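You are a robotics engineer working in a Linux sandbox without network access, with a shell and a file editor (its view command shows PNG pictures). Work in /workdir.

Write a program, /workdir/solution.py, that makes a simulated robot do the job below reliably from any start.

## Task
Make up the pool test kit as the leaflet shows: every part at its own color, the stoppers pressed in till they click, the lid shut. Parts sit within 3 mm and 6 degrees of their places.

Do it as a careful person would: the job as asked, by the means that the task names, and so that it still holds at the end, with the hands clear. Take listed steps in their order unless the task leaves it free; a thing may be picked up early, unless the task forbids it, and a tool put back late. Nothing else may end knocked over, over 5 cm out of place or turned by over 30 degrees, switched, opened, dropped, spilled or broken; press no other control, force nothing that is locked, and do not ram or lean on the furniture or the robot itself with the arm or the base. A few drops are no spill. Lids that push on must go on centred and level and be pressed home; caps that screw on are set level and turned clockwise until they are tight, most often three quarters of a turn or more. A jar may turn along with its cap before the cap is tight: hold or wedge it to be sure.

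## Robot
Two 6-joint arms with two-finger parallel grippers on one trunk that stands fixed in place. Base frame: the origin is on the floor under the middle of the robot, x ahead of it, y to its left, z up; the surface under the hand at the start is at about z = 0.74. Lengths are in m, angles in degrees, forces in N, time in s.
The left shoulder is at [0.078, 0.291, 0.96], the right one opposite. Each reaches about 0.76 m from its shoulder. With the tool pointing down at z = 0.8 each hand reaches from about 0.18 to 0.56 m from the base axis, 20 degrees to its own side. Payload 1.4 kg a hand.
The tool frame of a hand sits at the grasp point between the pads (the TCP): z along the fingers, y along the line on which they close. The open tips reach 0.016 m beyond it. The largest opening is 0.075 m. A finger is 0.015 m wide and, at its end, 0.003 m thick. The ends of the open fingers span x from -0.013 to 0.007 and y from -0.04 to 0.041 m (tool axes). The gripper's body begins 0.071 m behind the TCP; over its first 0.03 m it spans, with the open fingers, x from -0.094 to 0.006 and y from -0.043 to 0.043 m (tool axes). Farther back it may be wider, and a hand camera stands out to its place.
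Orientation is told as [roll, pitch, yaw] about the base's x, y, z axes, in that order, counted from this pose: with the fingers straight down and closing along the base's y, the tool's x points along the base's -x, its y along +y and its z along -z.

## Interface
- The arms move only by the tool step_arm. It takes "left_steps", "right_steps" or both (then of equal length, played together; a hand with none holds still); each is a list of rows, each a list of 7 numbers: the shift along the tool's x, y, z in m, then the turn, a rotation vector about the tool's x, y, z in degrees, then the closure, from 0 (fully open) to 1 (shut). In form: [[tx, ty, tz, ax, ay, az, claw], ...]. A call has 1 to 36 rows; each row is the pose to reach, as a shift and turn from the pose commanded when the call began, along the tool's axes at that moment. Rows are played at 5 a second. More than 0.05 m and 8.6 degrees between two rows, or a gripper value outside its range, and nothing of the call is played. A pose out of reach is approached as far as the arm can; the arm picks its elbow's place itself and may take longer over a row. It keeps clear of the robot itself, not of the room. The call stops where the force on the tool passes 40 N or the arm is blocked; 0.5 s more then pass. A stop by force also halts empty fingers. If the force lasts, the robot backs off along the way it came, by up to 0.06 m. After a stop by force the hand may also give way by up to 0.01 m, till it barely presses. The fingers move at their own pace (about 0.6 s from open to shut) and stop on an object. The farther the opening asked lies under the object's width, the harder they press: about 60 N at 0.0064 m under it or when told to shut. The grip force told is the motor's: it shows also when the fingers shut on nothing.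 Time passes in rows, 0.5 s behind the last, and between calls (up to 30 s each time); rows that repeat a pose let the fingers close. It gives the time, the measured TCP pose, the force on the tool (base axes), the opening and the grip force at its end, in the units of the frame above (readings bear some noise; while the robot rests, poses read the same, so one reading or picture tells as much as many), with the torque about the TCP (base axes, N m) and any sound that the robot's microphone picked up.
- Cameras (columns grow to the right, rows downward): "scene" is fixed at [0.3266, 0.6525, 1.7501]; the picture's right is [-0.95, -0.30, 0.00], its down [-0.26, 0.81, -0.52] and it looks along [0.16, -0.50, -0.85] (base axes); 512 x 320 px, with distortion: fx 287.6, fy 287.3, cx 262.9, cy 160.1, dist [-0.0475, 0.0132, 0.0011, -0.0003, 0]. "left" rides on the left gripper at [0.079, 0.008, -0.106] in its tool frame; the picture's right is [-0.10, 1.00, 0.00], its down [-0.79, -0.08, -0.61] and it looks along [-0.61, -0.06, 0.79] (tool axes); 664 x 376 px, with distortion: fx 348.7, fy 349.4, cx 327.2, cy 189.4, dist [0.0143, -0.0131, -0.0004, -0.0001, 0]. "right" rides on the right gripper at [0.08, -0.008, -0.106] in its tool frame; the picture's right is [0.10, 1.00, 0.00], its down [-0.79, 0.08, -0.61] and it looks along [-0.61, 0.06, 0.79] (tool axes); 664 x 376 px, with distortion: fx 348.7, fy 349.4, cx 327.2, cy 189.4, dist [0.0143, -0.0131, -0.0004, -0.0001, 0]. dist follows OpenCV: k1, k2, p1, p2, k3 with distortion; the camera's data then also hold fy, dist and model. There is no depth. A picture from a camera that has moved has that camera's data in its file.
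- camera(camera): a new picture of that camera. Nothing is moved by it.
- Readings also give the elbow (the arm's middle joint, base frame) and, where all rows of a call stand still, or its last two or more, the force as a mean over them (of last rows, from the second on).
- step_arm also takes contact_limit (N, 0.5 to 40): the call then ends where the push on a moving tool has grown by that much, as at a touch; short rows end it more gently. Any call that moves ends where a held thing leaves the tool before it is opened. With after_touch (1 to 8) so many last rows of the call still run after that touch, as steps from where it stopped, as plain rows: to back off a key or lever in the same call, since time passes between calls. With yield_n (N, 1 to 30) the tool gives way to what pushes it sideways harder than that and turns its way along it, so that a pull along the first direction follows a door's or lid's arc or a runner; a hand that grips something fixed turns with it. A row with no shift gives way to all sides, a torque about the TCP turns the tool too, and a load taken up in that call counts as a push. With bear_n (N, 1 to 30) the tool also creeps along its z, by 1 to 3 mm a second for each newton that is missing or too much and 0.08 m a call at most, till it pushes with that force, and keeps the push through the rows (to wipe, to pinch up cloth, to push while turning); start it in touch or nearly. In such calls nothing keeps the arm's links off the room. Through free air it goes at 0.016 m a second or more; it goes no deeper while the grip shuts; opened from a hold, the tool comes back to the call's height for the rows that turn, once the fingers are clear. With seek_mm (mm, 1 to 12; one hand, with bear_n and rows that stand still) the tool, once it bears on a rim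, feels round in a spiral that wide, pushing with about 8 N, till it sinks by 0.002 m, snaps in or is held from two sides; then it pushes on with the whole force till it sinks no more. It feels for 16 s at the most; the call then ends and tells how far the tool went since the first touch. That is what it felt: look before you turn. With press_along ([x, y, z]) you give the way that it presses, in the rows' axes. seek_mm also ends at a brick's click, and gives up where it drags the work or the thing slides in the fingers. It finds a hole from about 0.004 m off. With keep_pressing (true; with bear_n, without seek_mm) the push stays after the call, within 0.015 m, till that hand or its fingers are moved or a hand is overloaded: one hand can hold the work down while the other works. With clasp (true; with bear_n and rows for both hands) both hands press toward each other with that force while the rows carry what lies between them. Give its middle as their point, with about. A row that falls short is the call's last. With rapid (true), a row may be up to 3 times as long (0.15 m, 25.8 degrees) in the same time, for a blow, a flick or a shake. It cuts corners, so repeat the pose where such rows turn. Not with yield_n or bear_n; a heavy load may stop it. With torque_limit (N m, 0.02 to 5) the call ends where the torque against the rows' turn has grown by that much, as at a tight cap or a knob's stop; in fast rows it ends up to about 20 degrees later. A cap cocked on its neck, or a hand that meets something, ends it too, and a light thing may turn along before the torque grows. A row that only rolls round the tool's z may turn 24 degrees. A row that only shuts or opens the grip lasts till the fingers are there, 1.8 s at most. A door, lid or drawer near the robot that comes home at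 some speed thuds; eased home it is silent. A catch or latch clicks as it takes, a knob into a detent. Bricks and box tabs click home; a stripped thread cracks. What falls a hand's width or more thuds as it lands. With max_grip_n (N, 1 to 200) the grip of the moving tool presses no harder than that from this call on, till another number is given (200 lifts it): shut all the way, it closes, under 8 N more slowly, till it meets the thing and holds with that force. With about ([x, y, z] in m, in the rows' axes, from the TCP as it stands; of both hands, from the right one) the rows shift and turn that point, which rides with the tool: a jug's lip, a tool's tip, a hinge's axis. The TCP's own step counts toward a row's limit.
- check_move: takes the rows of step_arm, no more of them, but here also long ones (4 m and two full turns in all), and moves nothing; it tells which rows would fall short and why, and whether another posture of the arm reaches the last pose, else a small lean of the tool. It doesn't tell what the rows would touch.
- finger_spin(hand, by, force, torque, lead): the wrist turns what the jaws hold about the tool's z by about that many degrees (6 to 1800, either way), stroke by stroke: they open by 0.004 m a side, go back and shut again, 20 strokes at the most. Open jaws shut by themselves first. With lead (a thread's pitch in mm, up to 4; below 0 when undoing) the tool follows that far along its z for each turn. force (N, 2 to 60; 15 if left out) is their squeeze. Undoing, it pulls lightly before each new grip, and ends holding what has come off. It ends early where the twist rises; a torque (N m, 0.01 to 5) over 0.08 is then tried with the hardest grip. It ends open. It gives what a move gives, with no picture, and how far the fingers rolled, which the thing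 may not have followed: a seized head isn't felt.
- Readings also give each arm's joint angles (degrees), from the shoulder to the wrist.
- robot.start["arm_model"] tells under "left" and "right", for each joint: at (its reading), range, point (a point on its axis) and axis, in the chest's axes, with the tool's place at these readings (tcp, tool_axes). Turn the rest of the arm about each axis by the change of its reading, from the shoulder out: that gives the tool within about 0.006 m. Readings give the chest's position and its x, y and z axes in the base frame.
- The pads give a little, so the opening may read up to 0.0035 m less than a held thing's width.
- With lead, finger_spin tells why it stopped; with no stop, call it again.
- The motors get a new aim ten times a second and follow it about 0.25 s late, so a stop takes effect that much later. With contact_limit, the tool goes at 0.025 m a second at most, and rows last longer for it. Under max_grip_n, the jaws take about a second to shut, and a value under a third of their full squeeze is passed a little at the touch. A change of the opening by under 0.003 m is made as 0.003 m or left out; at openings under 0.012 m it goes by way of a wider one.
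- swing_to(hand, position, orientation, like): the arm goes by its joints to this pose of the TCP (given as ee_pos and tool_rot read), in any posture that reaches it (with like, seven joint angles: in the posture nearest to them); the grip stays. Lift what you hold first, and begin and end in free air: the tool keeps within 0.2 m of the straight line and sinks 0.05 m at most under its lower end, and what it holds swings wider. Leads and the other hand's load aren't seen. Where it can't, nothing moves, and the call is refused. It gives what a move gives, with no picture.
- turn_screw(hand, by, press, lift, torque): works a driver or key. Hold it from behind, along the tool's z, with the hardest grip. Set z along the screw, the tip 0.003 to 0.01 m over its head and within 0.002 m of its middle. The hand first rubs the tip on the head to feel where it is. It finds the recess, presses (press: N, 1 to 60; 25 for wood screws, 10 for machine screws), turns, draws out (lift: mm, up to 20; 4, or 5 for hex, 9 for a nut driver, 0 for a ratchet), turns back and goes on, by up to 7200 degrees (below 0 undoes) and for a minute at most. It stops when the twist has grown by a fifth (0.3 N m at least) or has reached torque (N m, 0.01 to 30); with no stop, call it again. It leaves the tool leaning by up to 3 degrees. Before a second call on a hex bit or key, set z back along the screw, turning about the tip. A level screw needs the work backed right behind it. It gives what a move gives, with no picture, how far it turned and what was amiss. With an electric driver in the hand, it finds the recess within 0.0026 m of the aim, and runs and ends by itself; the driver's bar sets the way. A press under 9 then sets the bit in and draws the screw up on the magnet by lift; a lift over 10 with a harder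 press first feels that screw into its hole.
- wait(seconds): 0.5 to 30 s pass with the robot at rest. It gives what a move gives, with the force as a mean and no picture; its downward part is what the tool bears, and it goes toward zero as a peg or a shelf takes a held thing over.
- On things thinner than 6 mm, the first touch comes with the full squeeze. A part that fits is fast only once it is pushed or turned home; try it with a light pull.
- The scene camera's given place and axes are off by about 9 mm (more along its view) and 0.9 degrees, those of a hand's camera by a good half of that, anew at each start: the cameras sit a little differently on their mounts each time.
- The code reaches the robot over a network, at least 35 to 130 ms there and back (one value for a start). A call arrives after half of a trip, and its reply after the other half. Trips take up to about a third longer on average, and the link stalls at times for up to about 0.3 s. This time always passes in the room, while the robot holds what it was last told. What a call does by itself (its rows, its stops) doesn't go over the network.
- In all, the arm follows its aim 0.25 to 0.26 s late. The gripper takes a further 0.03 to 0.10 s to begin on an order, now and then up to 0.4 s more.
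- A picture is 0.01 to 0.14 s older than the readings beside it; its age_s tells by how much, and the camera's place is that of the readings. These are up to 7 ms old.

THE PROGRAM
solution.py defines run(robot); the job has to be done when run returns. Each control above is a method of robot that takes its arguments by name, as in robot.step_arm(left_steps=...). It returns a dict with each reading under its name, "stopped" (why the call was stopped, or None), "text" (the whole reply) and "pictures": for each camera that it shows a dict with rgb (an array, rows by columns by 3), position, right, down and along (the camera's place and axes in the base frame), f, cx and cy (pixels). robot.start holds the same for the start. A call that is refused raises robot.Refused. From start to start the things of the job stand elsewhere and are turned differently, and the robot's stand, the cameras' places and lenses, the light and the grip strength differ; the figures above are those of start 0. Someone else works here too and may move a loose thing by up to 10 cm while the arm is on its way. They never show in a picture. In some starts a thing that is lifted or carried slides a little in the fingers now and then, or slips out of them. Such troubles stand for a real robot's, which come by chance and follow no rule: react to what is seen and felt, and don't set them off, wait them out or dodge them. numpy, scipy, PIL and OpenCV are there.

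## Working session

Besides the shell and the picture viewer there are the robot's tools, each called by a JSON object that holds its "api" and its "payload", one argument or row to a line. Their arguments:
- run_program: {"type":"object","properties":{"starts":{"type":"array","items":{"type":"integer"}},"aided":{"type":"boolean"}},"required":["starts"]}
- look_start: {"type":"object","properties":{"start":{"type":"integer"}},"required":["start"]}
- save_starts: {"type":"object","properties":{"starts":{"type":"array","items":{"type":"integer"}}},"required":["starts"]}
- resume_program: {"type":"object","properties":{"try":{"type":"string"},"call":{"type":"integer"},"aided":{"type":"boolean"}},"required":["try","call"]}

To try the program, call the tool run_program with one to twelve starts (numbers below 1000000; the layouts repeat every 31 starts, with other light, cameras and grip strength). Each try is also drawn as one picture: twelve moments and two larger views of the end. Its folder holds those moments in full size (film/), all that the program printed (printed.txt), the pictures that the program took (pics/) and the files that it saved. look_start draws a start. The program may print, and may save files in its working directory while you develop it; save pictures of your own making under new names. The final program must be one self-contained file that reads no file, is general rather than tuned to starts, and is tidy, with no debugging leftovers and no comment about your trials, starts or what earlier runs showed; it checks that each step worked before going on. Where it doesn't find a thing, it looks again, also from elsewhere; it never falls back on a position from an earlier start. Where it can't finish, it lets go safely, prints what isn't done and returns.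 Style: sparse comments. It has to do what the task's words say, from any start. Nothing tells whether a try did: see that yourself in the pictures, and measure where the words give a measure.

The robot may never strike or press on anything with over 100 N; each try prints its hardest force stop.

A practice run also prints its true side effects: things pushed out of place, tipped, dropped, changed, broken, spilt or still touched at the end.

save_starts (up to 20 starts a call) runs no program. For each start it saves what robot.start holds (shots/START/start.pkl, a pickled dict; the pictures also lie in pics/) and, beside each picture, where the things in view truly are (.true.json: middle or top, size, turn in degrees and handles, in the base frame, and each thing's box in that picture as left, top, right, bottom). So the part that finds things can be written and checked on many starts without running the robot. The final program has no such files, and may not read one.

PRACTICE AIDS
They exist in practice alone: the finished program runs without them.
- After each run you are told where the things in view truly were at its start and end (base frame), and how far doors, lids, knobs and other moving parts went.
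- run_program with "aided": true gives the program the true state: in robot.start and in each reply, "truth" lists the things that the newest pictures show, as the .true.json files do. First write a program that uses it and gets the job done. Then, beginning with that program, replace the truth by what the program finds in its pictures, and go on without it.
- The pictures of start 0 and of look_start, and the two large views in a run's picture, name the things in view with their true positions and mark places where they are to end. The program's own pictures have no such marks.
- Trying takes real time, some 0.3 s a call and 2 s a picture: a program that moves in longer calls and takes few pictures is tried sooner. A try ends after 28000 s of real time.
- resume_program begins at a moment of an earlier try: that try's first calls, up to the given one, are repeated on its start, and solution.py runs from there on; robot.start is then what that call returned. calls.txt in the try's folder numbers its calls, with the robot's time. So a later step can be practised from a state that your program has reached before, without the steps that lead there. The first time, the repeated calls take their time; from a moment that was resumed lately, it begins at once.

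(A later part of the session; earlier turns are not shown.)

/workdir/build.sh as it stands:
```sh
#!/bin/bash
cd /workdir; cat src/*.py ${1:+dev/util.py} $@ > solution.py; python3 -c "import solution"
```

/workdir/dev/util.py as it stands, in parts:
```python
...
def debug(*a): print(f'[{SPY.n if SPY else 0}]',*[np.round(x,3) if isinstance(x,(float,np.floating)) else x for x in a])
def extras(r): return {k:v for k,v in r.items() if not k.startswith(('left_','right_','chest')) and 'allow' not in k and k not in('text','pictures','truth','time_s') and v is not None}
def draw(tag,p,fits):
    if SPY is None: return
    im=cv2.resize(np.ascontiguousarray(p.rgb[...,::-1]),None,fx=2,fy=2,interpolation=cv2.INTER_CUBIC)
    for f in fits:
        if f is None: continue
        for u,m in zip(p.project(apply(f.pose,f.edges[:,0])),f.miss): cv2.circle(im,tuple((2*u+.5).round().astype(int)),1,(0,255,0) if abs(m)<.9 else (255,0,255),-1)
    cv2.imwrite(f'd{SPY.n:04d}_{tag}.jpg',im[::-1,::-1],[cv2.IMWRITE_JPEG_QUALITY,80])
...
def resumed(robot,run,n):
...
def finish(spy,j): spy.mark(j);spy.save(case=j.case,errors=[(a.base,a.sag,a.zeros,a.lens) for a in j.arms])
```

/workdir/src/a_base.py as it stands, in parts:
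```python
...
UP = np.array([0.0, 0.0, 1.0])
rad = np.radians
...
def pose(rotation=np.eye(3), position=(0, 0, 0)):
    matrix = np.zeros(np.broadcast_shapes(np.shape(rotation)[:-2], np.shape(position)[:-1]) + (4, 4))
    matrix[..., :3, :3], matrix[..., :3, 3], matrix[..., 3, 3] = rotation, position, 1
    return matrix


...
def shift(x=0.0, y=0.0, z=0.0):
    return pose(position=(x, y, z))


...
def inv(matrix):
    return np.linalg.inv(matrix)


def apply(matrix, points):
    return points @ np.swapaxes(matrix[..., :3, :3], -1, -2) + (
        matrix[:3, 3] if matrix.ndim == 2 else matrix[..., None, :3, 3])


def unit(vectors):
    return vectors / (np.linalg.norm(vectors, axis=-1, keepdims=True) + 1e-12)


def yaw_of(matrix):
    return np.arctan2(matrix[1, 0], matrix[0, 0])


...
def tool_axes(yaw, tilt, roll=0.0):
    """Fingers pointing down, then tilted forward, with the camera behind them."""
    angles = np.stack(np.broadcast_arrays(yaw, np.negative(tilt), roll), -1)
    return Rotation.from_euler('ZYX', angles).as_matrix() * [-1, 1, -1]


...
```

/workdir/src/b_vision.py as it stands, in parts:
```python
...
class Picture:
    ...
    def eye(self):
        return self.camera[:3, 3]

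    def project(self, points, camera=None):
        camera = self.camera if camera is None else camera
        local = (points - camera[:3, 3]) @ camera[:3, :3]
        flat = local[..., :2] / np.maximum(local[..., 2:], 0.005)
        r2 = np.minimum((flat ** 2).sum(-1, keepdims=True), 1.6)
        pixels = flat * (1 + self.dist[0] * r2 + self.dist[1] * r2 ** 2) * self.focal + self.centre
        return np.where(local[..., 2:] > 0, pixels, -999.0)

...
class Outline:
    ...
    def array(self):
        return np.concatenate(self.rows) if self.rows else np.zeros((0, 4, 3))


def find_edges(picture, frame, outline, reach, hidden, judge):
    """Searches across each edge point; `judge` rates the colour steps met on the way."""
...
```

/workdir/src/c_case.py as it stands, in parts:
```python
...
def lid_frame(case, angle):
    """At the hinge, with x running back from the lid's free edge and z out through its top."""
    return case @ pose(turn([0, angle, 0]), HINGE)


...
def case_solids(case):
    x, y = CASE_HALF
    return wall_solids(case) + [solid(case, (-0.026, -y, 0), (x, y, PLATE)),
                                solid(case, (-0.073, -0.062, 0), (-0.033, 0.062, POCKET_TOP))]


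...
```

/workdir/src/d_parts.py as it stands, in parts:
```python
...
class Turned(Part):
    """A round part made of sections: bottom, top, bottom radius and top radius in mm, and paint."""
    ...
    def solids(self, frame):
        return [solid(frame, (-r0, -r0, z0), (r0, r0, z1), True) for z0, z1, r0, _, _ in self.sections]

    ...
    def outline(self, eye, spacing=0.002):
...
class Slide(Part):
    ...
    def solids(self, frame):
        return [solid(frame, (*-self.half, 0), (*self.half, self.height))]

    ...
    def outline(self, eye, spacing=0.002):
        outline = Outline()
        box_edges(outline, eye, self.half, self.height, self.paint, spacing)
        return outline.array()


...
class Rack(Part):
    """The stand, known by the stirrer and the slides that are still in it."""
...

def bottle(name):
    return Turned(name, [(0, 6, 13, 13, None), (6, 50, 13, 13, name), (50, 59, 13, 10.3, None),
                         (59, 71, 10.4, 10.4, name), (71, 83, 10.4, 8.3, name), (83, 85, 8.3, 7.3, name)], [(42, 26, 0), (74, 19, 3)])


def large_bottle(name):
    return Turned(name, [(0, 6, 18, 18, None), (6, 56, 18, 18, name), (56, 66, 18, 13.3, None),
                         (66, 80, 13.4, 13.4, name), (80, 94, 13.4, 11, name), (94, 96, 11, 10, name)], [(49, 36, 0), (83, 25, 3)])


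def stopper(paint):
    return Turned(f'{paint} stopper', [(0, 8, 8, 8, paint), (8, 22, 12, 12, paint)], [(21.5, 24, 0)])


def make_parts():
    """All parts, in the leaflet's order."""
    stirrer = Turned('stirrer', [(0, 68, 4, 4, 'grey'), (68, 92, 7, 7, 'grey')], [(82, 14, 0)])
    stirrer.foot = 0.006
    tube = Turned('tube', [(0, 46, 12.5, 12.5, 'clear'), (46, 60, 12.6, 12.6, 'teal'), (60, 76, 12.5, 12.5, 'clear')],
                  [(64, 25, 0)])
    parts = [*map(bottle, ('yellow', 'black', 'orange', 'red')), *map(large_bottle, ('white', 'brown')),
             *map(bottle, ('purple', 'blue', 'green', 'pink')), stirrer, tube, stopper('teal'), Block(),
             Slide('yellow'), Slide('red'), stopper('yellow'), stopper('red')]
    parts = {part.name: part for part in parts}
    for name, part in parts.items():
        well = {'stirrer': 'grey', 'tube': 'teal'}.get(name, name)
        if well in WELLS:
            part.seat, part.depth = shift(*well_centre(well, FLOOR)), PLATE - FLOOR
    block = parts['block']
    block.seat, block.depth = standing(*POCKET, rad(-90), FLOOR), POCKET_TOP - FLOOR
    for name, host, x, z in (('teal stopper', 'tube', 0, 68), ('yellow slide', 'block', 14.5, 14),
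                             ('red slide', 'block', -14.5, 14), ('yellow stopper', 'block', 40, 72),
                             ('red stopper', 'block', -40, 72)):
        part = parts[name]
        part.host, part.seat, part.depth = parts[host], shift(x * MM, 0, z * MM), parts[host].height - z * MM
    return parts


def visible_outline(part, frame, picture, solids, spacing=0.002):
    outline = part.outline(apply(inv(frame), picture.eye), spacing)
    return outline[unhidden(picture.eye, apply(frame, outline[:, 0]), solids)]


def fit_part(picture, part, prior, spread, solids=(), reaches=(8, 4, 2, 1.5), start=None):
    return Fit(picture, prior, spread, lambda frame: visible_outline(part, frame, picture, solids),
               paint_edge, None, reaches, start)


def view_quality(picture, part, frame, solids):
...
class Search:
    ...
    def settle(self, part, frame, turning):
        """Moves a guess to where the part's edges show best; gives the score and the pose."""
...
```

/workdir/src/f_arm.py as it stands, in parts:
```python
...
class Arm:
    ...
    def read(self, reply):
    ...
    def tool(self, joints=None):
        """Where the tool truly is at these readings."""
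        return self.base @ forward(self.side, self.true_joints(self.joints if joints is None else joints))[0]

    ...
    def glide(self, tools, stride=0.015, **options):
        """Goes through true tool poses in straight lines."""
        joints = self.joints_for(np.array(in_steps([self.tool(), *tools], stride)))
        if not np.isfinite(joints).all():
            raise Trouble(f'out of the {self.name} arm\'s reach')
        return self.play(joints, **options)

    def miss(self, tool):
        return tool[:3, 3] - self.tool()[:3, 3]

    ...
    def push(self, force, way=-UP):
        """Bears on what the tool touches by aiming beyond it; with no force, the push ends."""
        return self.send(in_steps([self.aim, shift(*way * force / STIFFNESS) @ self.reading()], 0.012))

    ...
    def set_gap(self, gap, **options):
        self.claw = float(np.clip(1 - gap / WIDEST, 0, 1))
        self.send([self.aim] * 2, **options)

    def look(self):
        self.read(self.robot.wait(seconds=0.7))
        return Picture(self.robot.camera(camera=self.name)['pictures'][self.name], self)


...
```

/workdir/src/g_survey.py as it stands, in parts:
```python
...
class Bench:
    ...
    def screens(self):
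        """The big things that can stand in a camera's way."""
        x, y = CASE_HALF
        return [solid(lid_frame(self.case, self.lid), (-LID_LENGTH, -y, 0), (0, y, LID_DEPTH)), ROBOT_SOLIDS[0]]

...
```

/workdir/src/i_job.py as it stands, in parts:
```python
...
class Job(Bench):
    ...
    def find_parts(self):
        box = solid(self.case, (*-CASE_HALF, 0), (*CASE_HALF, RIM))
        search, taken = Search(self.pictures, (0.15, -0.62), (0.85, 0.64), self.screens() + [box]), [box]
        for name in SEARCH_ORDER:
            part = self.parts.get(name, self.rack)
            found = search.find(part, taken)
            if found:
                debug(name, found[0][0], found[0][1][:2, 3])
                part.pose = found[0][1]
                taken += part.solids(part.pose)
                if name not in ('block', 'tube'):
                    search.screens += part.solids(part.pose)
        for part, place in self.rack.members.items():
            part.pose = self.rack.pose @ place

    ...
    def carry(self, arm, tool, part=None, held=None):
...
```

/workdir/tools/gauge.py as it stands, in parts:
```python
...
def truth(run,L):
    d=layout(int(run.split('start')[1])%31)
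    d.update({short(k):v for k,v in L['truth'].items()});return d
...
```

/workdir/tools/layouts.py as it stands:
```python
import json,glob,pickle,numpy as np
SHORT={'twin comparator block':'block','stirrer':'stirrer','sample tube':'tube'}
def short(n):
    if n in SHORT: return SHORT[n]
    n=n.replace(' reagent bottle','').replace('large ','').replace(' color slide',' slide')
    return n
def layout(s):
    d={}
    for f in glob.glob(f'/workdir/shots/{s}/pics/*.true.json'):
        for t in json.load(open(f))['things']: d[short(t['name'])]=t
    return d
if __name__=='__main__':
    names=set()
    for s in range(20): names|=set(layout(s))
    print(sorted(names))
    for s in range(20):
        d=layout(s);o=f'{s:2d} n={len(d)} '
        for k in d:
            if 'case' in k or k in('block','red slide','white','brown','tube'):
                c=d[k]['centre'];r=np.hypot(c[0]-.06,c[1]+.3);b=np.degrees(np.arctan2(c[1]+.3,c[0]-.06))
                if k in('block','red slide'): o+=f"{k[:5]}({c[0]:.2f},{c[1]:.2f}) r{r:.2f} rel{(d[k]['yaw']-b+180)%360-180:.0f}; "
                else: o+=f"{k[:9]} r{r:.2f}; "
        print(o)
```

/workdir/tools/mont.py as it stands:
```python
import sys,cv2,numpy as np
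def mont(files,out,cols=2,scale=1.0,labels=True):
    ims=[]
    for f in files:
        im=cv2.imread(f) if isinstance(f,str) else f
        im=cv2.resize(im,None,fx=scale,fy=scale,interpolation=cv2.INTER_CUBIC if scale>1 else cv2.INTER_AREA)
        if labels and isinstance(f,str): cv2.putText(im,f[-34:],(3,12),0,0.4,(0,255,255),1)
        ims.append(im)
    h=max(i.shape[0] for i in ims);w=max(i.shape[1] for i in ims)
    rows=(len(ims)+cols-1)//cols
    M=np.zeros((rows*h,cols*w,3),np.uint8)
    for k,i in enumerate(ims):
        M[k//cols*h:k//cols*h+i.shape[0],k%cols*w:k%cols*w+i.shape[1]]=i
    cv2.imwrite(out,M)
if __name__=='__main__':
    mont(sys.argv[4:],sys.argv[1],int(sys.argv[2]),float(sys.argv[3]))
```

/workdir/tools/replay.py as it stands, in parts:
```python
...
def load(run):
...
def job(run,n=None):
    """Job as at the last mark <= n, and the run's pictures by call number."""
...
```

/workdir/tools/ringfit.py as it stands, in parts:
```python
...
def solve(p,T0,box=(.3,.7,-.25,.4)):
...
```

View /workdir/v/m.png

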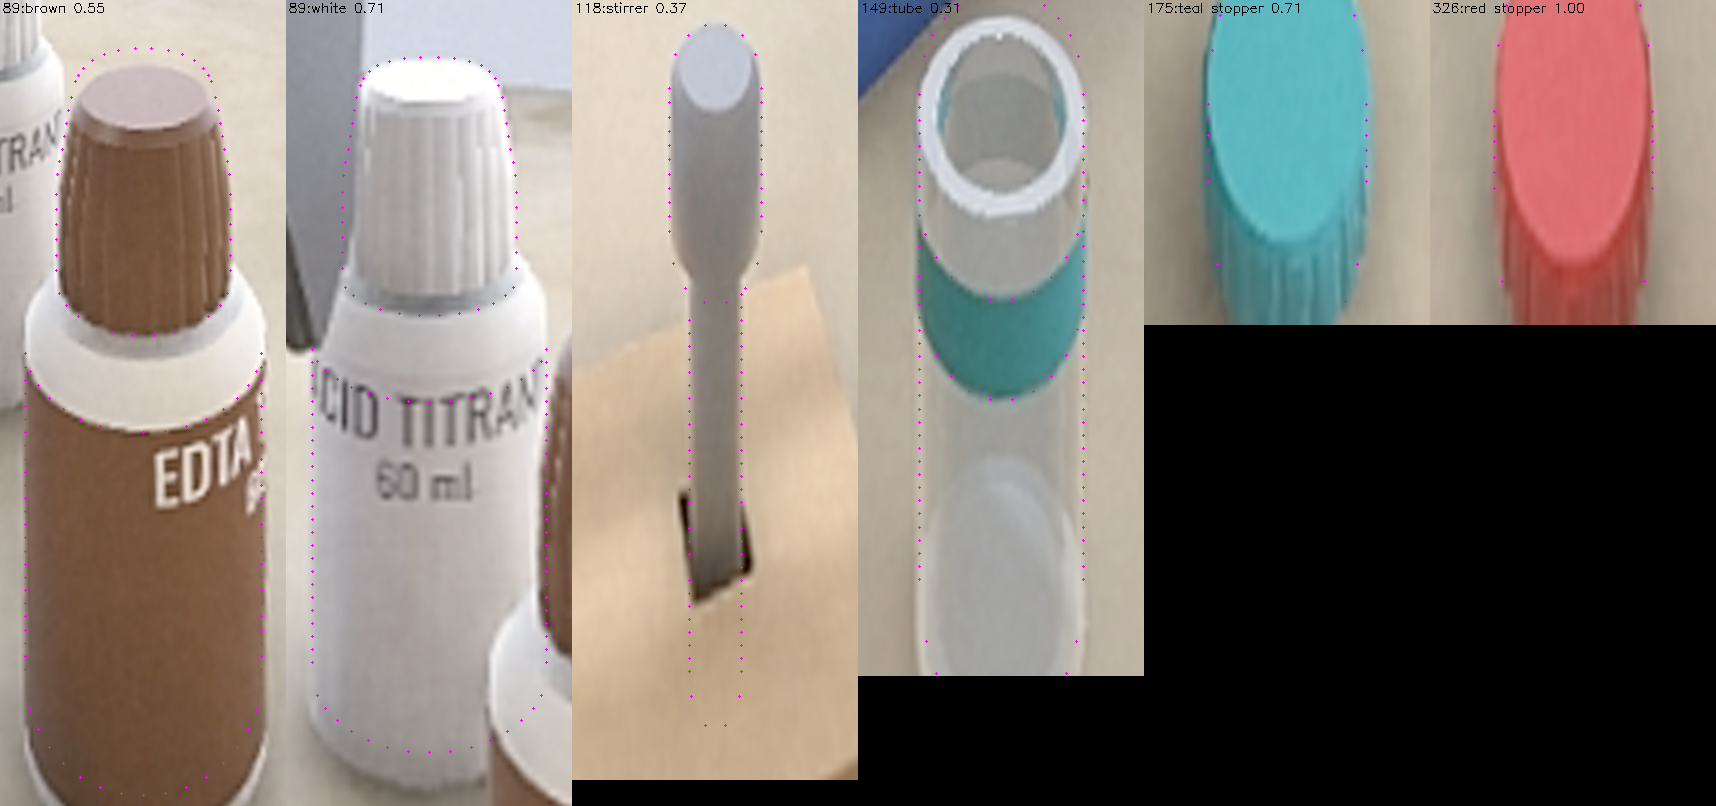

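```bash
cd /workdir/tools && python3 -c "
from layouts import layout
S={}
for s in range(20):
    for k,t in layout(s).items(): S.setdefault(k,set()).add(tuple(t['size']) if 'size' in t else str(t.keys()))
for k,v in S.items(): print(k,list(v)[:2])
" | cut -c1-150
cat > prof.py <<'EOF'
from replay import *
from scipy.spatial import cKDTree
np.set_printoptions(precision=2,suppress=True,linewidth=200)
def small(n,v): return [(0,v[0],13,13,None),(v[0],v[1],v[2],v[2],n),(v[1],v[3],13,v[4],None),(v[3],v[5],v[4],v[4],n),(v[5],83,v[4],v[6],n),(83,85,v[6],v[7],n)]
def large(n,v): return [(0,v[0],18,18,None),(v[0],v[1],v[2],v[2],n),(v[1],v[3],18,v[4],None),(v[3],v[5],v[4],v[4],n),(v[5],94,v[4],v[6],n),(94,96,v[6],v[7],n)]
def stop(n,v): n=n.split()[0];return [(0,v[0],8,8,n),(v[0],v[2],v[1],v[1],n)]
def tube(n,v): return [(0,v[0],12.5,12.5,None),(v[0],v[1],v[2],v[2],'teal'),(v[1],75,12.5,12.5,None),(75,76,v[3],v[3],'white')]
def stir(n,v): return [(0,v[0],v[1],v[1],'grey'),(v[0],v[2],v[1],v[3],'grey'),(v[2],90,v[3],v[3],'grey'),(90,92,v[3],v[4],'grey')]
K={'small':(small,[6,50,13,59,10.4,71,8.3,7.3],'yellow orange red purple blue green pink'.split()),
 'large':(large,[6,59,18,69,13.4,80,11,10],['brown']),'stop':(stop,[8,12,22],['yellow stopper','red stopper']),'teal':(stop,[8,12.5,22],['teal stopper']),
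 'tube':(tube,[49,63,12.6,12.5],['tube']),'stir':(stir,[64,4,70,7,6],['stirrer'])}
def gather():
    TR=pickle.load(open('../v/truth.pkl','rb'));obs={}
    def add(p,T,P,sc):
        for n,F in T.items():
            if n in P and P[n].round:
                s=sc+[x for m in T if m in P and m!=n for x in P[m].solids(T[m])]
                d=np.linalg.norm(p.eye-F[:3,3]-P[n].height/2*UP)
                if d<.45 and view_quality(p,P[n],F,s)>.95*min(.3/d,1.2)**2: obs.setdefault(n,[]).append((d,p,F,s))
    for run in TR:
        b,L=load(run);P=make_parts();T={n:F@shift(z=P[n].foot) for n,F in TR[run].items() if n in P}
        rack=Rack(P).solids(TR[run]['red slide'])
        for p in b.pictures: add(p,T,P,b.screens()+rack+case_solids(b.case))
    for run in sys.argv[2:]:
        j,pics,L=job(run);ms=sorted(L['marks']);T0={n:q.pose for n,q in j.parts.items() if q.pose is not None}
        for n,p in pics.items():
            nxt=min([m for m in ms if m>=n] or ms[-1:]);st=pickle.loads(L['marks'][nxt])['parts'];pr=pickle.loads(L['marks'][max(m for m in ms if m<n)])['parts']
            first=n==min(k for k in pics if k>max(m for m in ms if m<n))
            T={k:F for k,F in T0.items() if not (pr if first else st)[k]['placed']}
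            add(p,T,j.parts,j.screens()+j.rack.solids(j.rack.pose)+case_solids(j.case))
    return obs
obs=gather()
for kind in sys.argv[1].split(','):
    f,v,names=K[kind];v=np.array(v,float);O=sorted([(*o,n) for n in names for o in obs.get(n,[])],key=lambda o:o[0])[:14]
    def make(n,v): return Turned(n,f(n,v),[])
    poses=[o[2] for o in O]
    for it in range(3):
        data=[]
        for k,(d,p,F,s,n) in enumerate(O):
            part=make(n,v);fit=fit_part(p,part,F,np.r_[.004,.004,.002,.004,.004,.001],s,(10,5,3));poses[k]=fit.pose
            e,px,nm,_=find_edges(p,fit.pose,visible_outline(part,fit.pose,p,s,.001),6 if it==0 else 3,None,paint_edge);data.append((px,nm))
        def res(v,k,t):
            d,p,F,s,n=O[k];G=shift(*t)@poses[k];ol=make(n,v).outline(apply(inv(poses[k]),p.eye),.001)
            P=apply(G,ol[:,0]);m=p.project(P);al=p.project(P+1e-4*ol[:,1]@G[:3,:3].T)-m;out=p.project(P+1e-3*ol[:,2]@G[:3,:3].T)-m
            nm=unit(al[:,::-1]*[-1,1]);nm*=np.sign((nm*out).sum(1))[:,None]
            i=cKDTree(np.c_[m,8*nm]).query(np.c_[data[k][0],8*data[k][1]])[1]
            return ((data[k][0]-m[i])*nm[i]).sum(1)
        ts=np.zeros((len(O),3))
        for gn in range(3):
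            H=np.eye(len(v))/2**2;g=np.zeros(len(v));keep=[]
            for k in range(len(O)):
                r=res(v,k,ts[k]);A=np.array([(res(v+d,k,ts[k])-res(v-d,k,ts[k]))/.2 for d in np.eye(len(v))*.1]).T;B=np.array([(res(v,k,ts[k]+d)-r)/.1 for d in np.eye(3)*1e-4]).T
                w=1/(1+(r/.6)**2)/.5**2;off=(poses[k][:3,3]+ts[k]-O[k][2][:3,3])*1e3;W=np.diag([1/9,1/9,1/1.5**2])
                C=inv(B.T@(B*w[:,None])+W);AB=A.T@(B*w[:,None]);gb=B.T@(w*r)+W@off
                H+=A.T@(A*w[:,None])-AB@C@AB.T;g+=A.T@(w*r)-AB@C@gb;keep.append((C,AB,gb,r))
            dv=-np.linalg.solve(H,g);v=v+dv
            for k,(C,AB,gb,r) in enumerate(keep): ts[k]-=C@(gb+AB.T@dv)*1e-3
    r=np.concatenate([k[3] for k in keep])
    print(kind,len(O),'d',O[0][0].round(2),O[-1][0].round(2),v,'sd',np.sqrt(np.diag(inv(H))),'in',(abs(r)<.9).mean().round(2),'dz',np.mean([(poses[k][2,3]+ts[k,2]-O[k][2][2,3])*1e3 for k in range(len(O))]).round(2))
EOF
time python3 prof.py small,large,stop,teal,tube,stir 011_start0 016_start7
```

```text
green [(0.026, 0.026, 0.085)]
red [(0.026, 0.026, 0.085)]
purple [(0.026, 0.026, 0.085)]
yellow [(0.026, 0.026, 0.085)]
black [(0.026, 0.026, 0.085)]
blue [(0.026, 0.026, 0.085)]
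pink [(0.026, 0.026, 0.085)]
orange [(0.026, 0.026, 0.085)]
brown [(0.036, 0.036, 0.096)]
white [(0.036, 0.036, 0.096)]
block [(0.112, 0.028, 0.08)]
red slide [(0.022, 0.004, 0.088)]
yellow slide [(0.022, 0.004, 0.088)]
tube [(0.025, 0.025, 0.076)]
stirrer [(0.014, 0.014, 0.092)]
red stopper [(0.024, 0.024, 0.022)]
yellow stopper [(0.024, 0.024, 0.022)]
teal stopper [(0.026, 0.026, 0.022)]
small 14 d 0.2 0.29 [ 5.06 48.88 13.22 58.12 10.43 71.04  8.46  7.18] sd [0.25 0.15 0.04 0.13 0.03 0.25 0.04 0.12] in 0.96 dz 0.31
large 5 d 0.22 0.44 [ 6.91 61.43 17.86 70.72 12.75 83.26 10.9   3.76] sd [0.84 0.71 0.06 0.7  0.06 0.81 0.14 2.  ] in 0.98 dz -0.01
stop 14 d 0.23 0.38 [ 6.82 11.93 19.72] sd [0.06 0.02 0.08] in 0.99 dz 0.42
teal 6 d 0.24 0.44 [ 7.49 12.83 20.61] sd [0.14 0.04 0.13] in 0.98 dz 0.66
tube 14 d 0.23 0.41 [51.53 65.27 12.56 12.19] sd [0.07 0.06 0.03 0.03] in 0.94 dz -0.11
stir 14 d 0.24 0.44 [65.17  3.73 70.03  6.77  6.56] sd [0.22 0.02 0.22 0.02 0.09] in 0.91 dz -0.9
real	0m42.197s
user	0m41.272s
sys	0m0.889s
```

```bash
cd /workdir
python3 - <<'EOF'
p='/workdir/src/d_parts.py';s=open(p).read()
a=s.index('def bottle(name)');b=s.index('    parts = [*map(bottle')
s=s[:a]+'''def bottle(name):
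    return Turned(name, [(0, 5.2, 13, 13, None), (5.2, 49, 13.2, 13.2, name), (49, 58.3, 13, 10.4, None),
                         (58.3, 71, 10.4, 10.4, name), (71, 83, 10.4, 8.45, name), (83, 85, 8.45, 7.2, name)],
                  [(42, 26, 0), (66, 21, 2.5)])


def large_bottle(name):
    body = [(0, 1, 17, 18, name), (1, 62, 18, 18, name)] if name == 'white' else [(0, 7, 18, 18, None), (7, 61.4, 18, 18, name)]
    return Turned(name, body + [(62, 70.7, 18, 12.8, None), (70.7, 83, 12.8, 12.8, name), (83, 94, 12.8, 10.9, name),
                                (94, 96, 10.9, 9.3, name)], [(49, 36, 0), (78, 26, 2.5)])


def stopper(paint):
    radius = 12.9 if paint == 'teal' else 12
    return Turned(f'{paint} stopper', [(0, 7.5, radius - 4, radius - 4, paint), (7.5, 20.8, radius, radius, paint),
                                       (20.8, 22, radius, radius - 1.2, paint)], [(20, 2 * radius, 0)])


def make_parts():
    """All parts, in the leaflet's order."""
    stirrer = Turned('stirrer', [(0, 65, 3.8, 3.8, 'grey'), (65, 70, 3.8, 6.8, 'grey'), (70, 91, 6.8, 6.8, 'grey')], [(82, 14, 0)])
    stirrer.foot = 0.006
    tube = Turned('tube', [(0, 51.5, 12.5, 12.5, 'clear'), (51.5, 65.3, 12.6, 12.6, 'teal'), (65.3, 75, 12.5, 12.5, 'clear'),
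                           (75, 76, 12.3, 12.3, 'white')], [(64, 25, 0)])
'''+s[b:]
open(p,'w').write(s)
EOF
cat > dev/x5.py <<'EOF'
def run(robot):
    spy,j=resumed(robot,'016_start7',356)
    a=j.arms[1];yaw=yaw_of(j.case)
    def at(deg,back=0,tilt=50):
        return pose(tool_axes(yaw,rad(tilt)),apply(lid_frame(j.case,rad(deg)),np.array([-.181,0,.009])))@shift(0,0,-.009-back)
    def lid():
        r=spy.camera(camera='scene');debug([ (t['name'],{k:v for k,v in t.items() if k in('centre','handles','angle','size')}) for t in r['truth'] if 'lid' in t['name'] or 'case' in t['name']])
    try:
        a.claw=0;a.glide([shift(z=.08)@a.tool()])
        j.carry(a,at(110,.08));draw('tab',a.look(),[]);lid()
        deg=110
        for nxt in(85,60,30):
            a.glide([at(deg)]);a.settle(at(deg),.002);draw('at',a.look(),[]);a.set_gap(0,max_grip_n=15);debug('gap',a.gap,a.force)
            a.glide([at(d) for d in np.arange(deg-2.5,nxt-1,-2.5)],touching=True);debug(nxt,a.miss(at(nxt))*1e3,a.force,a.gap,extras(a.reply));draw('pull',a.look(),[])
            a.push(0);a.set_gap(.075);debug(extras(a.reply));a.glide([at(nxt,.04)]);debug(extras(a.reply));draw('free',a.look(),[]);lid();deg=nxt
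            a.read(spy.wait(seconds=5));debug(extras(a.reply));lid()
    finally: finish(spy,j)
EOF
./build.sh dev/x5.py
```

```text
(no output)
```

{"api": "resume_program", "payload": {
  "try": "016_start7",
  "call": 356,
  "aided": true
}}

```text
start 7: the program crashed; ended at 590 s after 1 calls; force stops 4, the hardest at 48 N; side effects: none; picture: runs/017_start7/film.png
truly, at the start (base frame, m): green reagent bottle middle [0.375, 0.271, 0.782], turned 36.0 degrees; red reagent bottle middle [0.479, 0.391, 0.782], turned -131.0 degrees; purple reagent bottle middle [0.233, 0.064, 0.782], turned 138.0 degrees; yellow reagent bottle middle [0.57, 0.088, 0.782], turned 130.0 degrees; black reagent bottle middle [0.475, 0.241, 0.782], turned 168.0 degrees; pink reagent bottle middle [0.412, 0.183, 0.782], turned 125.0 degrees; orange reagent bottle middle [0.265, 0.328, 0.782], turned 95.0 degrees; large brown reagent bottle middle [0.54, -0.239, 0.788], turned -9.0 degrees; large white reagent bottle middle [0.613, -0.195, 0.788], turned -77.0 degrees; twin comparator block middle [0.423, -0.488, 0.78], turned -167.0 degrees; red color slide middle [0.425, -0.357, 0.79], turned -85.0 degrees; yellow color slide middle [0.42, -0.307, 0.79], turned -85.0 degrees; sample tube middle [0.294, -0.236, 0.778], turned 166.0 degrees; stirrer middle [0.431, -0.406, 0.792], turned -85.0 degrees; red stopper middle [0.331, -0.358, 0.751], turned 102.0 degrees; yellow stopper middle [0.282, -0.361, 0.751], turned 82.0 degrees
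truly, at the end (base frame, m): green reagent bottle middle [0.375, 0.271, 0.782], turned 36.0 degrees; red reagent bottle middle [0.479, 0.391, 0.782], turned -131.0 degrees; purple reagent bottle middle [0.233, 0.064, 0.782], turned 138.0 degrees; yellow reagent bottle middle [0.57, 0.088, 0.782], turned 130.0 degrees; black reagent bottle middle [0.475, 0.241, 0.782], turned 168.0 degrees; blue reagent bottle middle [0.223, 0.118, 0.782], turned -22.0 degrees; pink reagent bottle middle [0.412, 0.183, 0.782], turned 125.0 degrees; orange reagent bottle middle [0.265, 0.328, 0.782], turned 95.0 degrees; large brown reagent bottle middle [0.446, -0.093, 0.792], turned 28.0 degrees; large white reagent bottle middle [0.613, -0.195, 0.788], turned -77.0 degrees; twin comparator block middle [0.435, -0.522, 0.78], turned -149.0 degrees; red color slide middle [0.433, -0.404, 0.79], turned -80.0 degrees; yellow color slide middle [0.364, -0.007, 0.755], turned -3.0 degrees; sample tube middle [0.346, -0.067, 0.769], turned -175.0 degrees; stirrer middle [0.435, -0.155, 0.781], turned 41.0 degrees; test kit case middle [0.397, -0.029, 0.762], turned -89.0 degrees
Traceback (most recent call last):
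  File "solution.py", line 1675, in run
    a.claw=0;a.glide([shift(z=.08)@a.tool()])
             ~~~~~~~^^^^^^^^^^^^^^^^^^^^^^^^^
  File "solution.py", line 1086, in glide
    return self.play(joints, **options)
           ~~~~~~~~~^^^^^^^^^^^^^^^^^^^
  File "solution.py", line 1059, in play
    stopped = self.send(forward(self.side, np.array(path))[0], **options)
  File "solution.py", line 1051, in send
    self.read(self.robot.step_arm(**{f'{self.name}_steps': rows}, **options))
              ~~~~~~~~~~~~~~~~~~~^^^^^^^^^^^^^^^^^^^^^^^^^^^^^^^^^^^^^^^^^^^
  File "solution.py", line 1630, in call
    s.n+=1; r=getattr(s.r,k)(**kw)
              ~~~~~~~~~~~~~~^^^^^^
Refused: row 1 steps farther than a row can; nothing moved
```

```bash
cd /workdir && sed -i "s/resumed(robot,'016_start7',356)/resumed(robot,'010_start7',86)/; s/a.claw=0;a.glide(\[shift(z=.08)@a.tool()\])/a.set_gap(.075)/" dev/x5.py && ./build.sh dev/x5.py
```

```text
(no output)
```

{"api": "resume_program", "payload": {
  "try": "010_start7",
  "call": 86,
  "aided": true
}}

```text
start 7: the program ran to its end; ended at 278 s after 53 calls; force stops 0; side effects: none; picture: runs/018_start7/film.png
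truly, at the start (base frame, m): green reagent bottle middle [0.375, 0.271, 0.782], turned 36.0 degrees; red reagent bottle middle [0.479, 0.391, 0.782], turned -131.0 degrees; purple reagent bottle middle [0.233, 0.064, 0.782], turned 138.0 degrees; yellow reagent bottle middle [0.57, 0.088, 0.782], turned 130.0 degrees; black reagent bottle middle [0.475, 0.241, 0.782], turned 168.0 degrees; pink reagent bottle middle [0.412, 0.183, 0.782], turned 125.0 degrees; orange reagent bottle middle [0.265, 0.328, 0.782], turned 95.0 degrees; large brown reagent bottle middle [0.54, -0.239, 0.788], turned -9.0 degrees; large white reagent bottle middle [0.613, -0.195, 0.788], turned -77.0 degrees; twin comparator block middle [0.423, -0.488, 0.78], turned -167.0 degrees; red color slide middle [0.425, -0.357, 0.79], turned -85.0 degrees; yellow color slide middle [0.42, -0.307, 0.79], turned -85.0 degrees; sample tube middle [0.294, -0.236, 0.778], turned 166.0 degrees; stirrer middle [0.431, -0.406, 0.792], turned -85.0 degrees; red stopper middle [0.331, -0.358, 0.751], turned 102.0 degrees; yellow stopper middle [0.282, -0.361, 0.751], turned 82.0 degrees
truly, at the end (base frame, m): green reagent bottle middle [0.375, 0.271, 0.782], turned 36.0 degrees; red reagent bottle middle [0.479, 0.391, 0.782], turned -131.0 degrees; purple reagent bottle middle [0.233, 0.064, 0.782], turned 138.0 degrees; yellow reagent bottle middle [0.57, 0.088, 0.782], turned 130.0 degrees; black reagent bottle middle [0.475, 0.241, 0.782], turned 168.0 degrees; blue reagent bottle middle [0.223, 0.118, 0.782], turned -22.0 degrees; pink reagent bottle middle [0.412, 0.183, 0.782], turned 125.0 degrees; orange reagent bottle middle [0.265, 0.328, 0.782], turned 95.0 degrees; large brown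 reagent bottle middle [0.54, -0.239, 0.788], turned -9.0 degrees; large white reagent bottle middle [0.613, -0.195, 0.788], turned -77.0 degrees; twin comparator block middle [0.423, -0.488, 0.78], turned -167.0 degrees; red color slide middle [0.425, -0.357, 0.79], turned -85.0 degrees; yellow color slide middle [0.42, -0.307, 0.79], turned -85.0 degrees; sample tube middle [0.294, -0.236, 0.778], turned 166.0 degrees; stirrer middle [0.431, -0.406, 0.792], turned -85.0 degrees; red stopper middle [0.331, -0.358, 0.751], turned 102.0 degrees
truly, parts that move: test kit lid turns from 0 (shut) to 110 (open) degrees: 110 at the start, 87.8 to 110 on the way, 110 at the end
[86] yellow 0.84 [0.57 0.07]
[86] orange 0.857 [0.27 0.32]
[86] red 0.797 [0.49 0.38]
[86] purple 0.64 [0.23 0.06]
[86] blue 0.82 [0.22 0.12]
[86] green 0.789 [0.38 0.26]
[86] pink 0.899 [0.41 0.17]
[86] black 0.707 [0.48 0.23]
[86] brown 0.789 [ 0.53 -0.25]
[86] rack 0.738 [ 0.41 -0.36]
[86] block 0.621 [ 0.4 -0.5]
[86] tube 0.576 [ 0.28 -0.24]
[86] white 0.722 [ 0.6  -0.21]
[86] teal stopper 0.884 [ 0.21 -0.29]
[86] yellow stopper 0.877 [ 0.26 -0.36]
[86] red stopper 0.85 [ 0.31 -0.36]
[91] [('test kit lid', {'centre': [0.547, -0.025, 0.851], 'handles': [[0.544, -0.025, 0.949]]})]
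[92]    miss [ 1.84  0.97 -0.16]
[93]    miss [0.48 0.71 0.51]
[96] gap 0.05 [-0.6  0.5  0.8]
[97] 85 [-7.3  -1.5  -0.39] [3.1 1.3 2. ] 0.05 {}
[101] {}
[102] {}
[105] [('red color slide', {'centre': [0.425, -0.357, 0.79], 'size': [0.022, 0.004, 0.088]}), ('test kit lid', {'centre': [0.547, -0.025, 0.851], 'handles': [[0.544, -0.025, 0.949]]})]
[106] {}
[107] [('red color slide', {'centre': [0.425, -0.357, 0.79], 'size': [0.022, 0.004, 0.088]}), ('test kit lid', {'centre': [0.547, -0.025, 0.851], 'handles': [[0.544, -0.025, 0.949]]})]
[108]    miss [ 2.86  1.53 -0.04]
[109]    miss [ 0.07 -0.08 -1.73]
[112] gap 0.0 [-1.9 -1.3 -1.3]
[113] 60 [-1.28  0.06  1.76] [4.9 3.5 0.7] 0.0 {}
[117] {}
[118] {}
[121] [('red color slide', {'centre': [0.425, -0.357, 0.79], 'size': [0.022, 0.004, 0.088]}), ('yellow color slide', {'centre': [0.42, -0.307, 0.79], 'size': [0.022, 0.004, 0.088]}), ('test kit case', {'centre': [0.392, -0.025, 0.762], 'size': [0.29, 0.17, 0.045]})]
[122] {}
[123] [('red color slide', {'centre': [0.425, -0.357, 0.79], 'size': [0.022, 0.004, 0.088]}), ('yellow color slide', {'centre': [0.42, -0.307, 0.79], 'size': [0.022, 0.004, 0.088]}), ('test kit case', {'centre': [0.392, -0.025, 0.762], 'size': [0.29, 0.17, 0.045]})]
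[124]    miss [-0.82 -0.78 -4.77]
[125]    miss [-0.17 -0.93 -2.14]
[128] gap 0.0 [-0.5 -0.3  0.2]
[129] 30 [-0.74 -0.61 -0.73] [-0.4  1.2  1. ] 0.0 {}
[133] {}
[134] {}
[137] [('red color slide', {'centre': [0.425, -0.357, 0.79], 'size': [0.022, 0.004, 0.088]}), ('yellow color slide', {'centre': [0.42, -0.307, 0.79], 'size': [0.022, 0.004, 0.088]})]
[138] {}
[139] [('red color slide', {'centre': [0.425, -0.357, 0.79], 'size': [0.022, 0.004, 0.088]}), ('yellow color slide', {'centre': [0.42, -0.307, 0.79], 'size': [0.022, 0.004, 0.088]})]
```

```bash
cd /workdir/runs/018_start7 && ls *.jpg | head -5 | tr '\n' ' '; rm -f ../../v/m.png; python3 ../../tools/mont.py ../../v/m.png 2 0.62 $(ls *.jpg | head -4)
```

```text
d0090_tab.jpg d0095_at.jpg d0099_pull.jpg d0104_free.jpg d0111_at.jpg 
```

View /workdir/v/m.png

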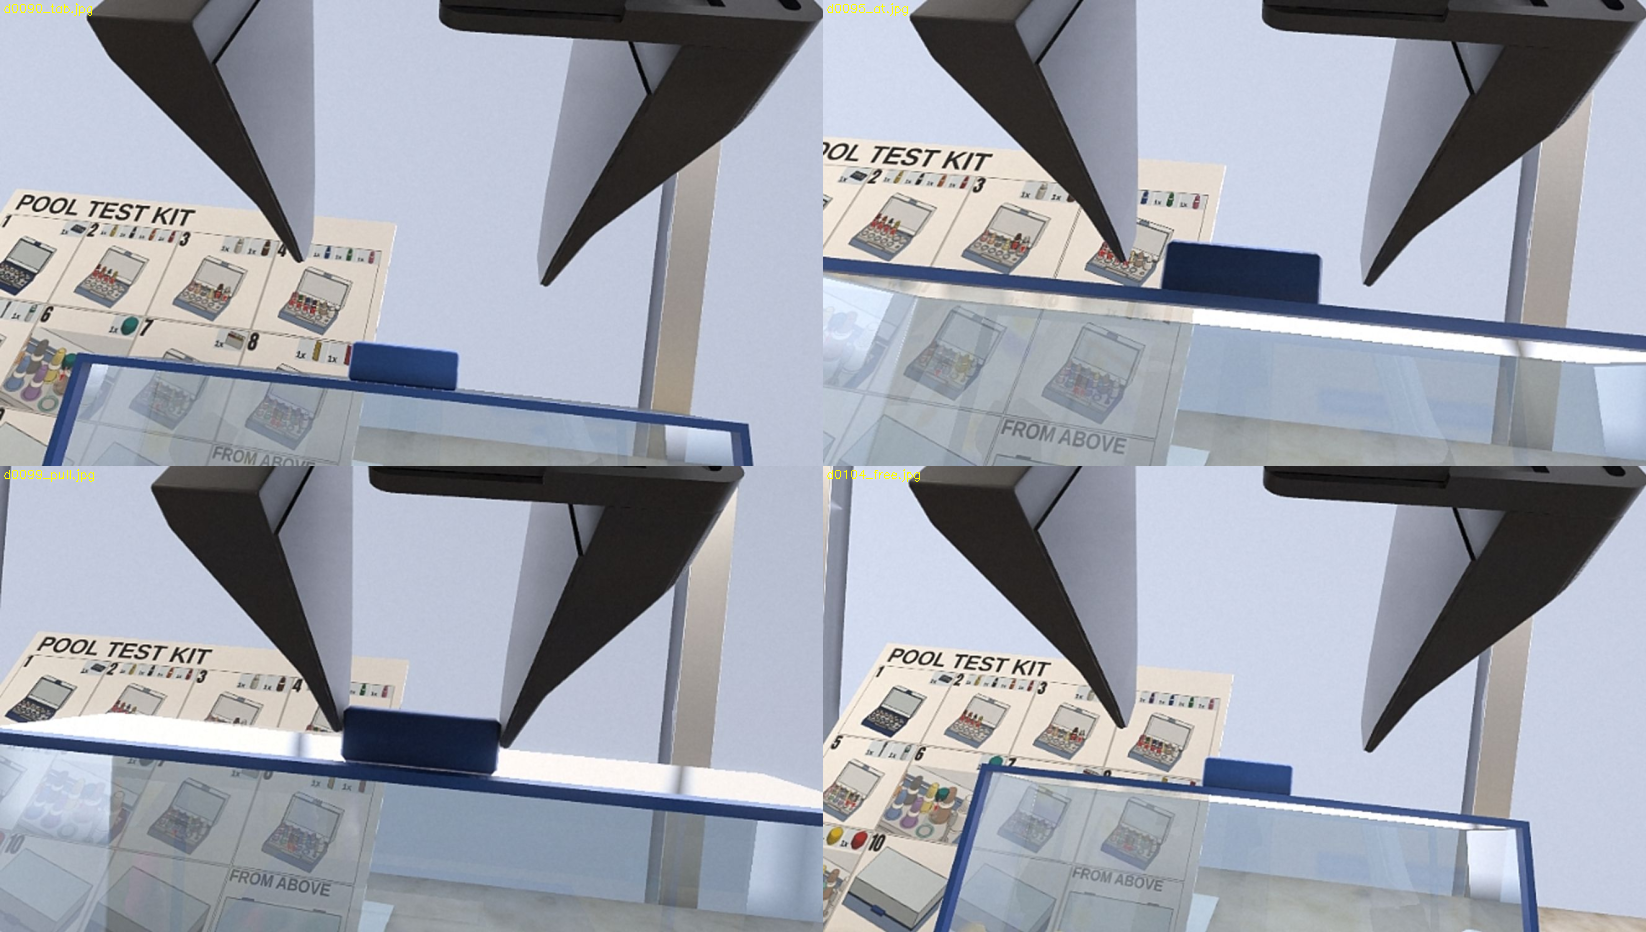

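```bash
cd /workdir && cat > dev/x5.py <<'EOF'
def run(robot):
    spy,j=resumed(robot,'010_start7',86)
    a=j.arms[1];yaw=yaw_of(j.case)
    def at(deg,back=0):
        return pose(tool_axes(yaw,rad(np.interp(deg,[0,40,110],[38,45,45]))),apply(lid_frame(j.case,rad(deg)),np.array([-.179,0,.009])))@shift(0,0,-.009-back)
    def lid():
        for cam in('scene','left','right'):
            for t in spy.camera(camera=cam)['truth']:
                if 'lid' in t['name']:
                    c=t['centre'];d=np.degrees(np.arctan2(c[2]-.786,.477-c[0]))-27.1;debug('lid',d,t);return d
    try:
        a.set_gap(.075);j.carry(a,at(110,.08))
        deg=110
        for nxt in(70,60,50,35,15,0):
            a.glide([at(deg,.03),at(deg)]);a.settle(at(deg),.002);a.set_gap(0,max_grip_n=15);debug('gap',a.gap)
            a.glide([at(d) for d in np.linspace(deg,nxt,2+int(abs(deg-nxt)/3))[1:]],touching=True);debug(nxt,a.miss(at(nxt))*1e3,a.force,a.gap,extras(a.reply));draw('pull',a.look(),[])
            a.push(0);a.set_gap(.075);debug(extras(a.reply));a.glide([at(nxt,.02)]);debug(extras(a.reply))
            a.read(spy.wait(seconds=4));debug(extras(a.reply));draw('free',a.look(),[]);deg=lid()
            if deg is None or deg<10: break
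        a.set_gap(0);top=pose(tool_axes(yaw+.4,rad(5)),apply(j.case,np.array([-.06,0,.046+.066+.016])))
        a.glide([shift(z=.08)@a.tool(),shift(z=.05)@top,shift(z=.01)@top]);lid()
        for f in(3,6,9,12,16):
            a.push(f);debug(f,a.miss(top)*1e3,a.force,extras(a.reply))
        a.push(0);a.glide([shift(z=.06)@top]);draw('end',a.look(),[]);lid()
    finally: finish(spy,j)
EOF
./build.sh dev/x5.py; sed -i 's/^                debug(name, found/                if VERBOSE: debug(name, found/' src/i_job.py; echo "VERBOSE=False" >> dev/util.py; ./build.sh dev/x5.py
```

```text
(no output)
```

{"api": "resume_program", "payload": {
  "try": "010_start7",
  "call": 86,
  "aided": true
}}

```text
start 7: the program ran to its end; ended at 246 s after 27 calls; force stops 1, the hardest at 40 N; side effects: none; picture: runs/019_start7/film.png
truly, at the start (base frame, m): green reagent bottle middle [0.375, 0.271, 0.782], turned 36.0 degrees; red reagent bottle middle [0.479, 0.391, 0.782], turned -131.0 degrees; purple reagent bottle middle [0.233, 0.064, 0.782], turned 138.0 degrees; yellow reagent bottle middle [0.57, 0.088, 0.782], turned 130.0 degrees; black reagent bottle middle [0.475, 0.241, 0.782], turned 168.0 degrees; pink reagent bottle middle [0.412, 0.183, 0.782], turned 125.0 degrees; orange reagent bottle middle [0.265, 0.328, 0.782], turned 95.0 degrees; large brown reagent bottle middle [0.54, -0.239, 0.788], turned -9.0 degrees; large white reagent bottle middle [0.613, -0.195, 0.788], turned -77.0 degrees; twin comparator block middle [0.423, -0.488, 0.78], turned -167.0 degrees; red color slide middle [0.425, -0.357, 0.79], turned -85.0 degrees; yellow color slide middle [0.42, -0.307, 0.79], turned -85.0 degrees; sample tube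 middle [0.294, -0.236, 0.778], turned 166.0 degrees; stirrer middle [0.431, -0.406, 0.792], turned -85.0 degrees; red stopper middle [0.331, -0.358, 0.751], turned 102.0 degrees; yellow stopper middle [0.282, -0.361, 0.751], turned 82.0 degrees
truly, at the end (base frame, m): green reagent bottle middle [0.375, 0.271, 0.782], turned 36.0 degrees; red reagent bottle middle [0.479, 0.391, 0.782], turned -131.0 degrees; purple reagent bottle middle [0.233, 0.064, 0.782], turned 138.0 degrees; yellow reagent bottle middle [0.571, 0.084, 0.782], turned 156.0 degrees; black reagent bottle middle [0.475, 0.241, 0.782], turned 168.0 degrees; blue reagent bottle middle [0.223, 0.118, 0.782], turned -22.0 degrees; pink reagent bottle middle [0.412, 0.183, 0.782], turned 125.0 degrees; orange reagent bottle middle [0.265, 0.328, 0.782], turned 95.0 degrees; large brown reagent bottle middle [0.54, -0.239, 0.788], turned -9.0 degrees; large white reagent bottle middle [0.613, -0.195, 0.788], turned -77.0 degrees; twin comparator block middle [0.423, -0.488, 0.78], turned -167.0 degrees; red color slide middle [0.425, -0.357, 0.79], turned -85.0 degrees; sample tube middle [0.294, -0.236, 0.778], turned 166.0 degrees; stirrer middle [0.431, -0.406, 0.792], turned -85.0 degrees; teal stopper middle [0.229, -0.291, 0.751], turned 4.0 degrees; test kit case middle [0.392, -0.025, 0.762], turned -90.0 degrees
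[89]    miss [ 1.62  0.57 -0.17]
[90] gap 0.05
[91] 70 [-6.84 -1.41 -3.54] [1.3 1.  3. ] 0.05 {}
[95] {}
[96] {}
[97] {}
[100] lid -22.701 {'name': 'red color slide', 'centre': [0.425, -0.357, 0.79], 'size': [0.022, 0.004, 0.088], 'yaw': -85.0, 'tilt': 3, 'foot_top_z': [0.746, 0.834]}
[103] lid -22.701 {'name': 'red color slide', 'centre': [0.425, -0.357, 0.79], 'size': [0.022, 0.004, 0.088], 'yaw': -85.0, 'tilt': 3, 'foot_top_z': [0.746, 0.834]}
[104] 3 [-1.46 -1.05 -4.08] [-0.2  1.1  0.2] {}
[105] 6 [-2.48 -2.02 16.58] [ 1.2 -0.1  0.9] {}
[106] 9 [-1.82 -1.48 48.5 ] [-0.2  0.5 -0.2] {}
[107] 12 [-3.01 -2.22 90.76] [-0.1  0.4  0.7] {}
[108] 16 [ -2.86  -2.61 109.41] [ 0.  -0.4  1.3] {'stopped': 'stopped in row 4 (right hand): the force on the tool passed its limit at 40 N (the readings are from after the stop); the commanded pose is now the measured one', 'stops so far': '1, the hardest at 40 N', 'stopped in row 4 (right hand)': 'the force on the tool passed its limit at 40 N (the readings are from after the stop); the commanded pose is now the measured one'}
[113] lid -22.701 {'name': 'red color slide', 'centre': [0.425, -0.357, 0.79], 'size': [0.022, 0.004, 0.088], 'yaw': -85.0, 'tilt': 3, 'foot_top_z': [0.746, 0.834]}
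```

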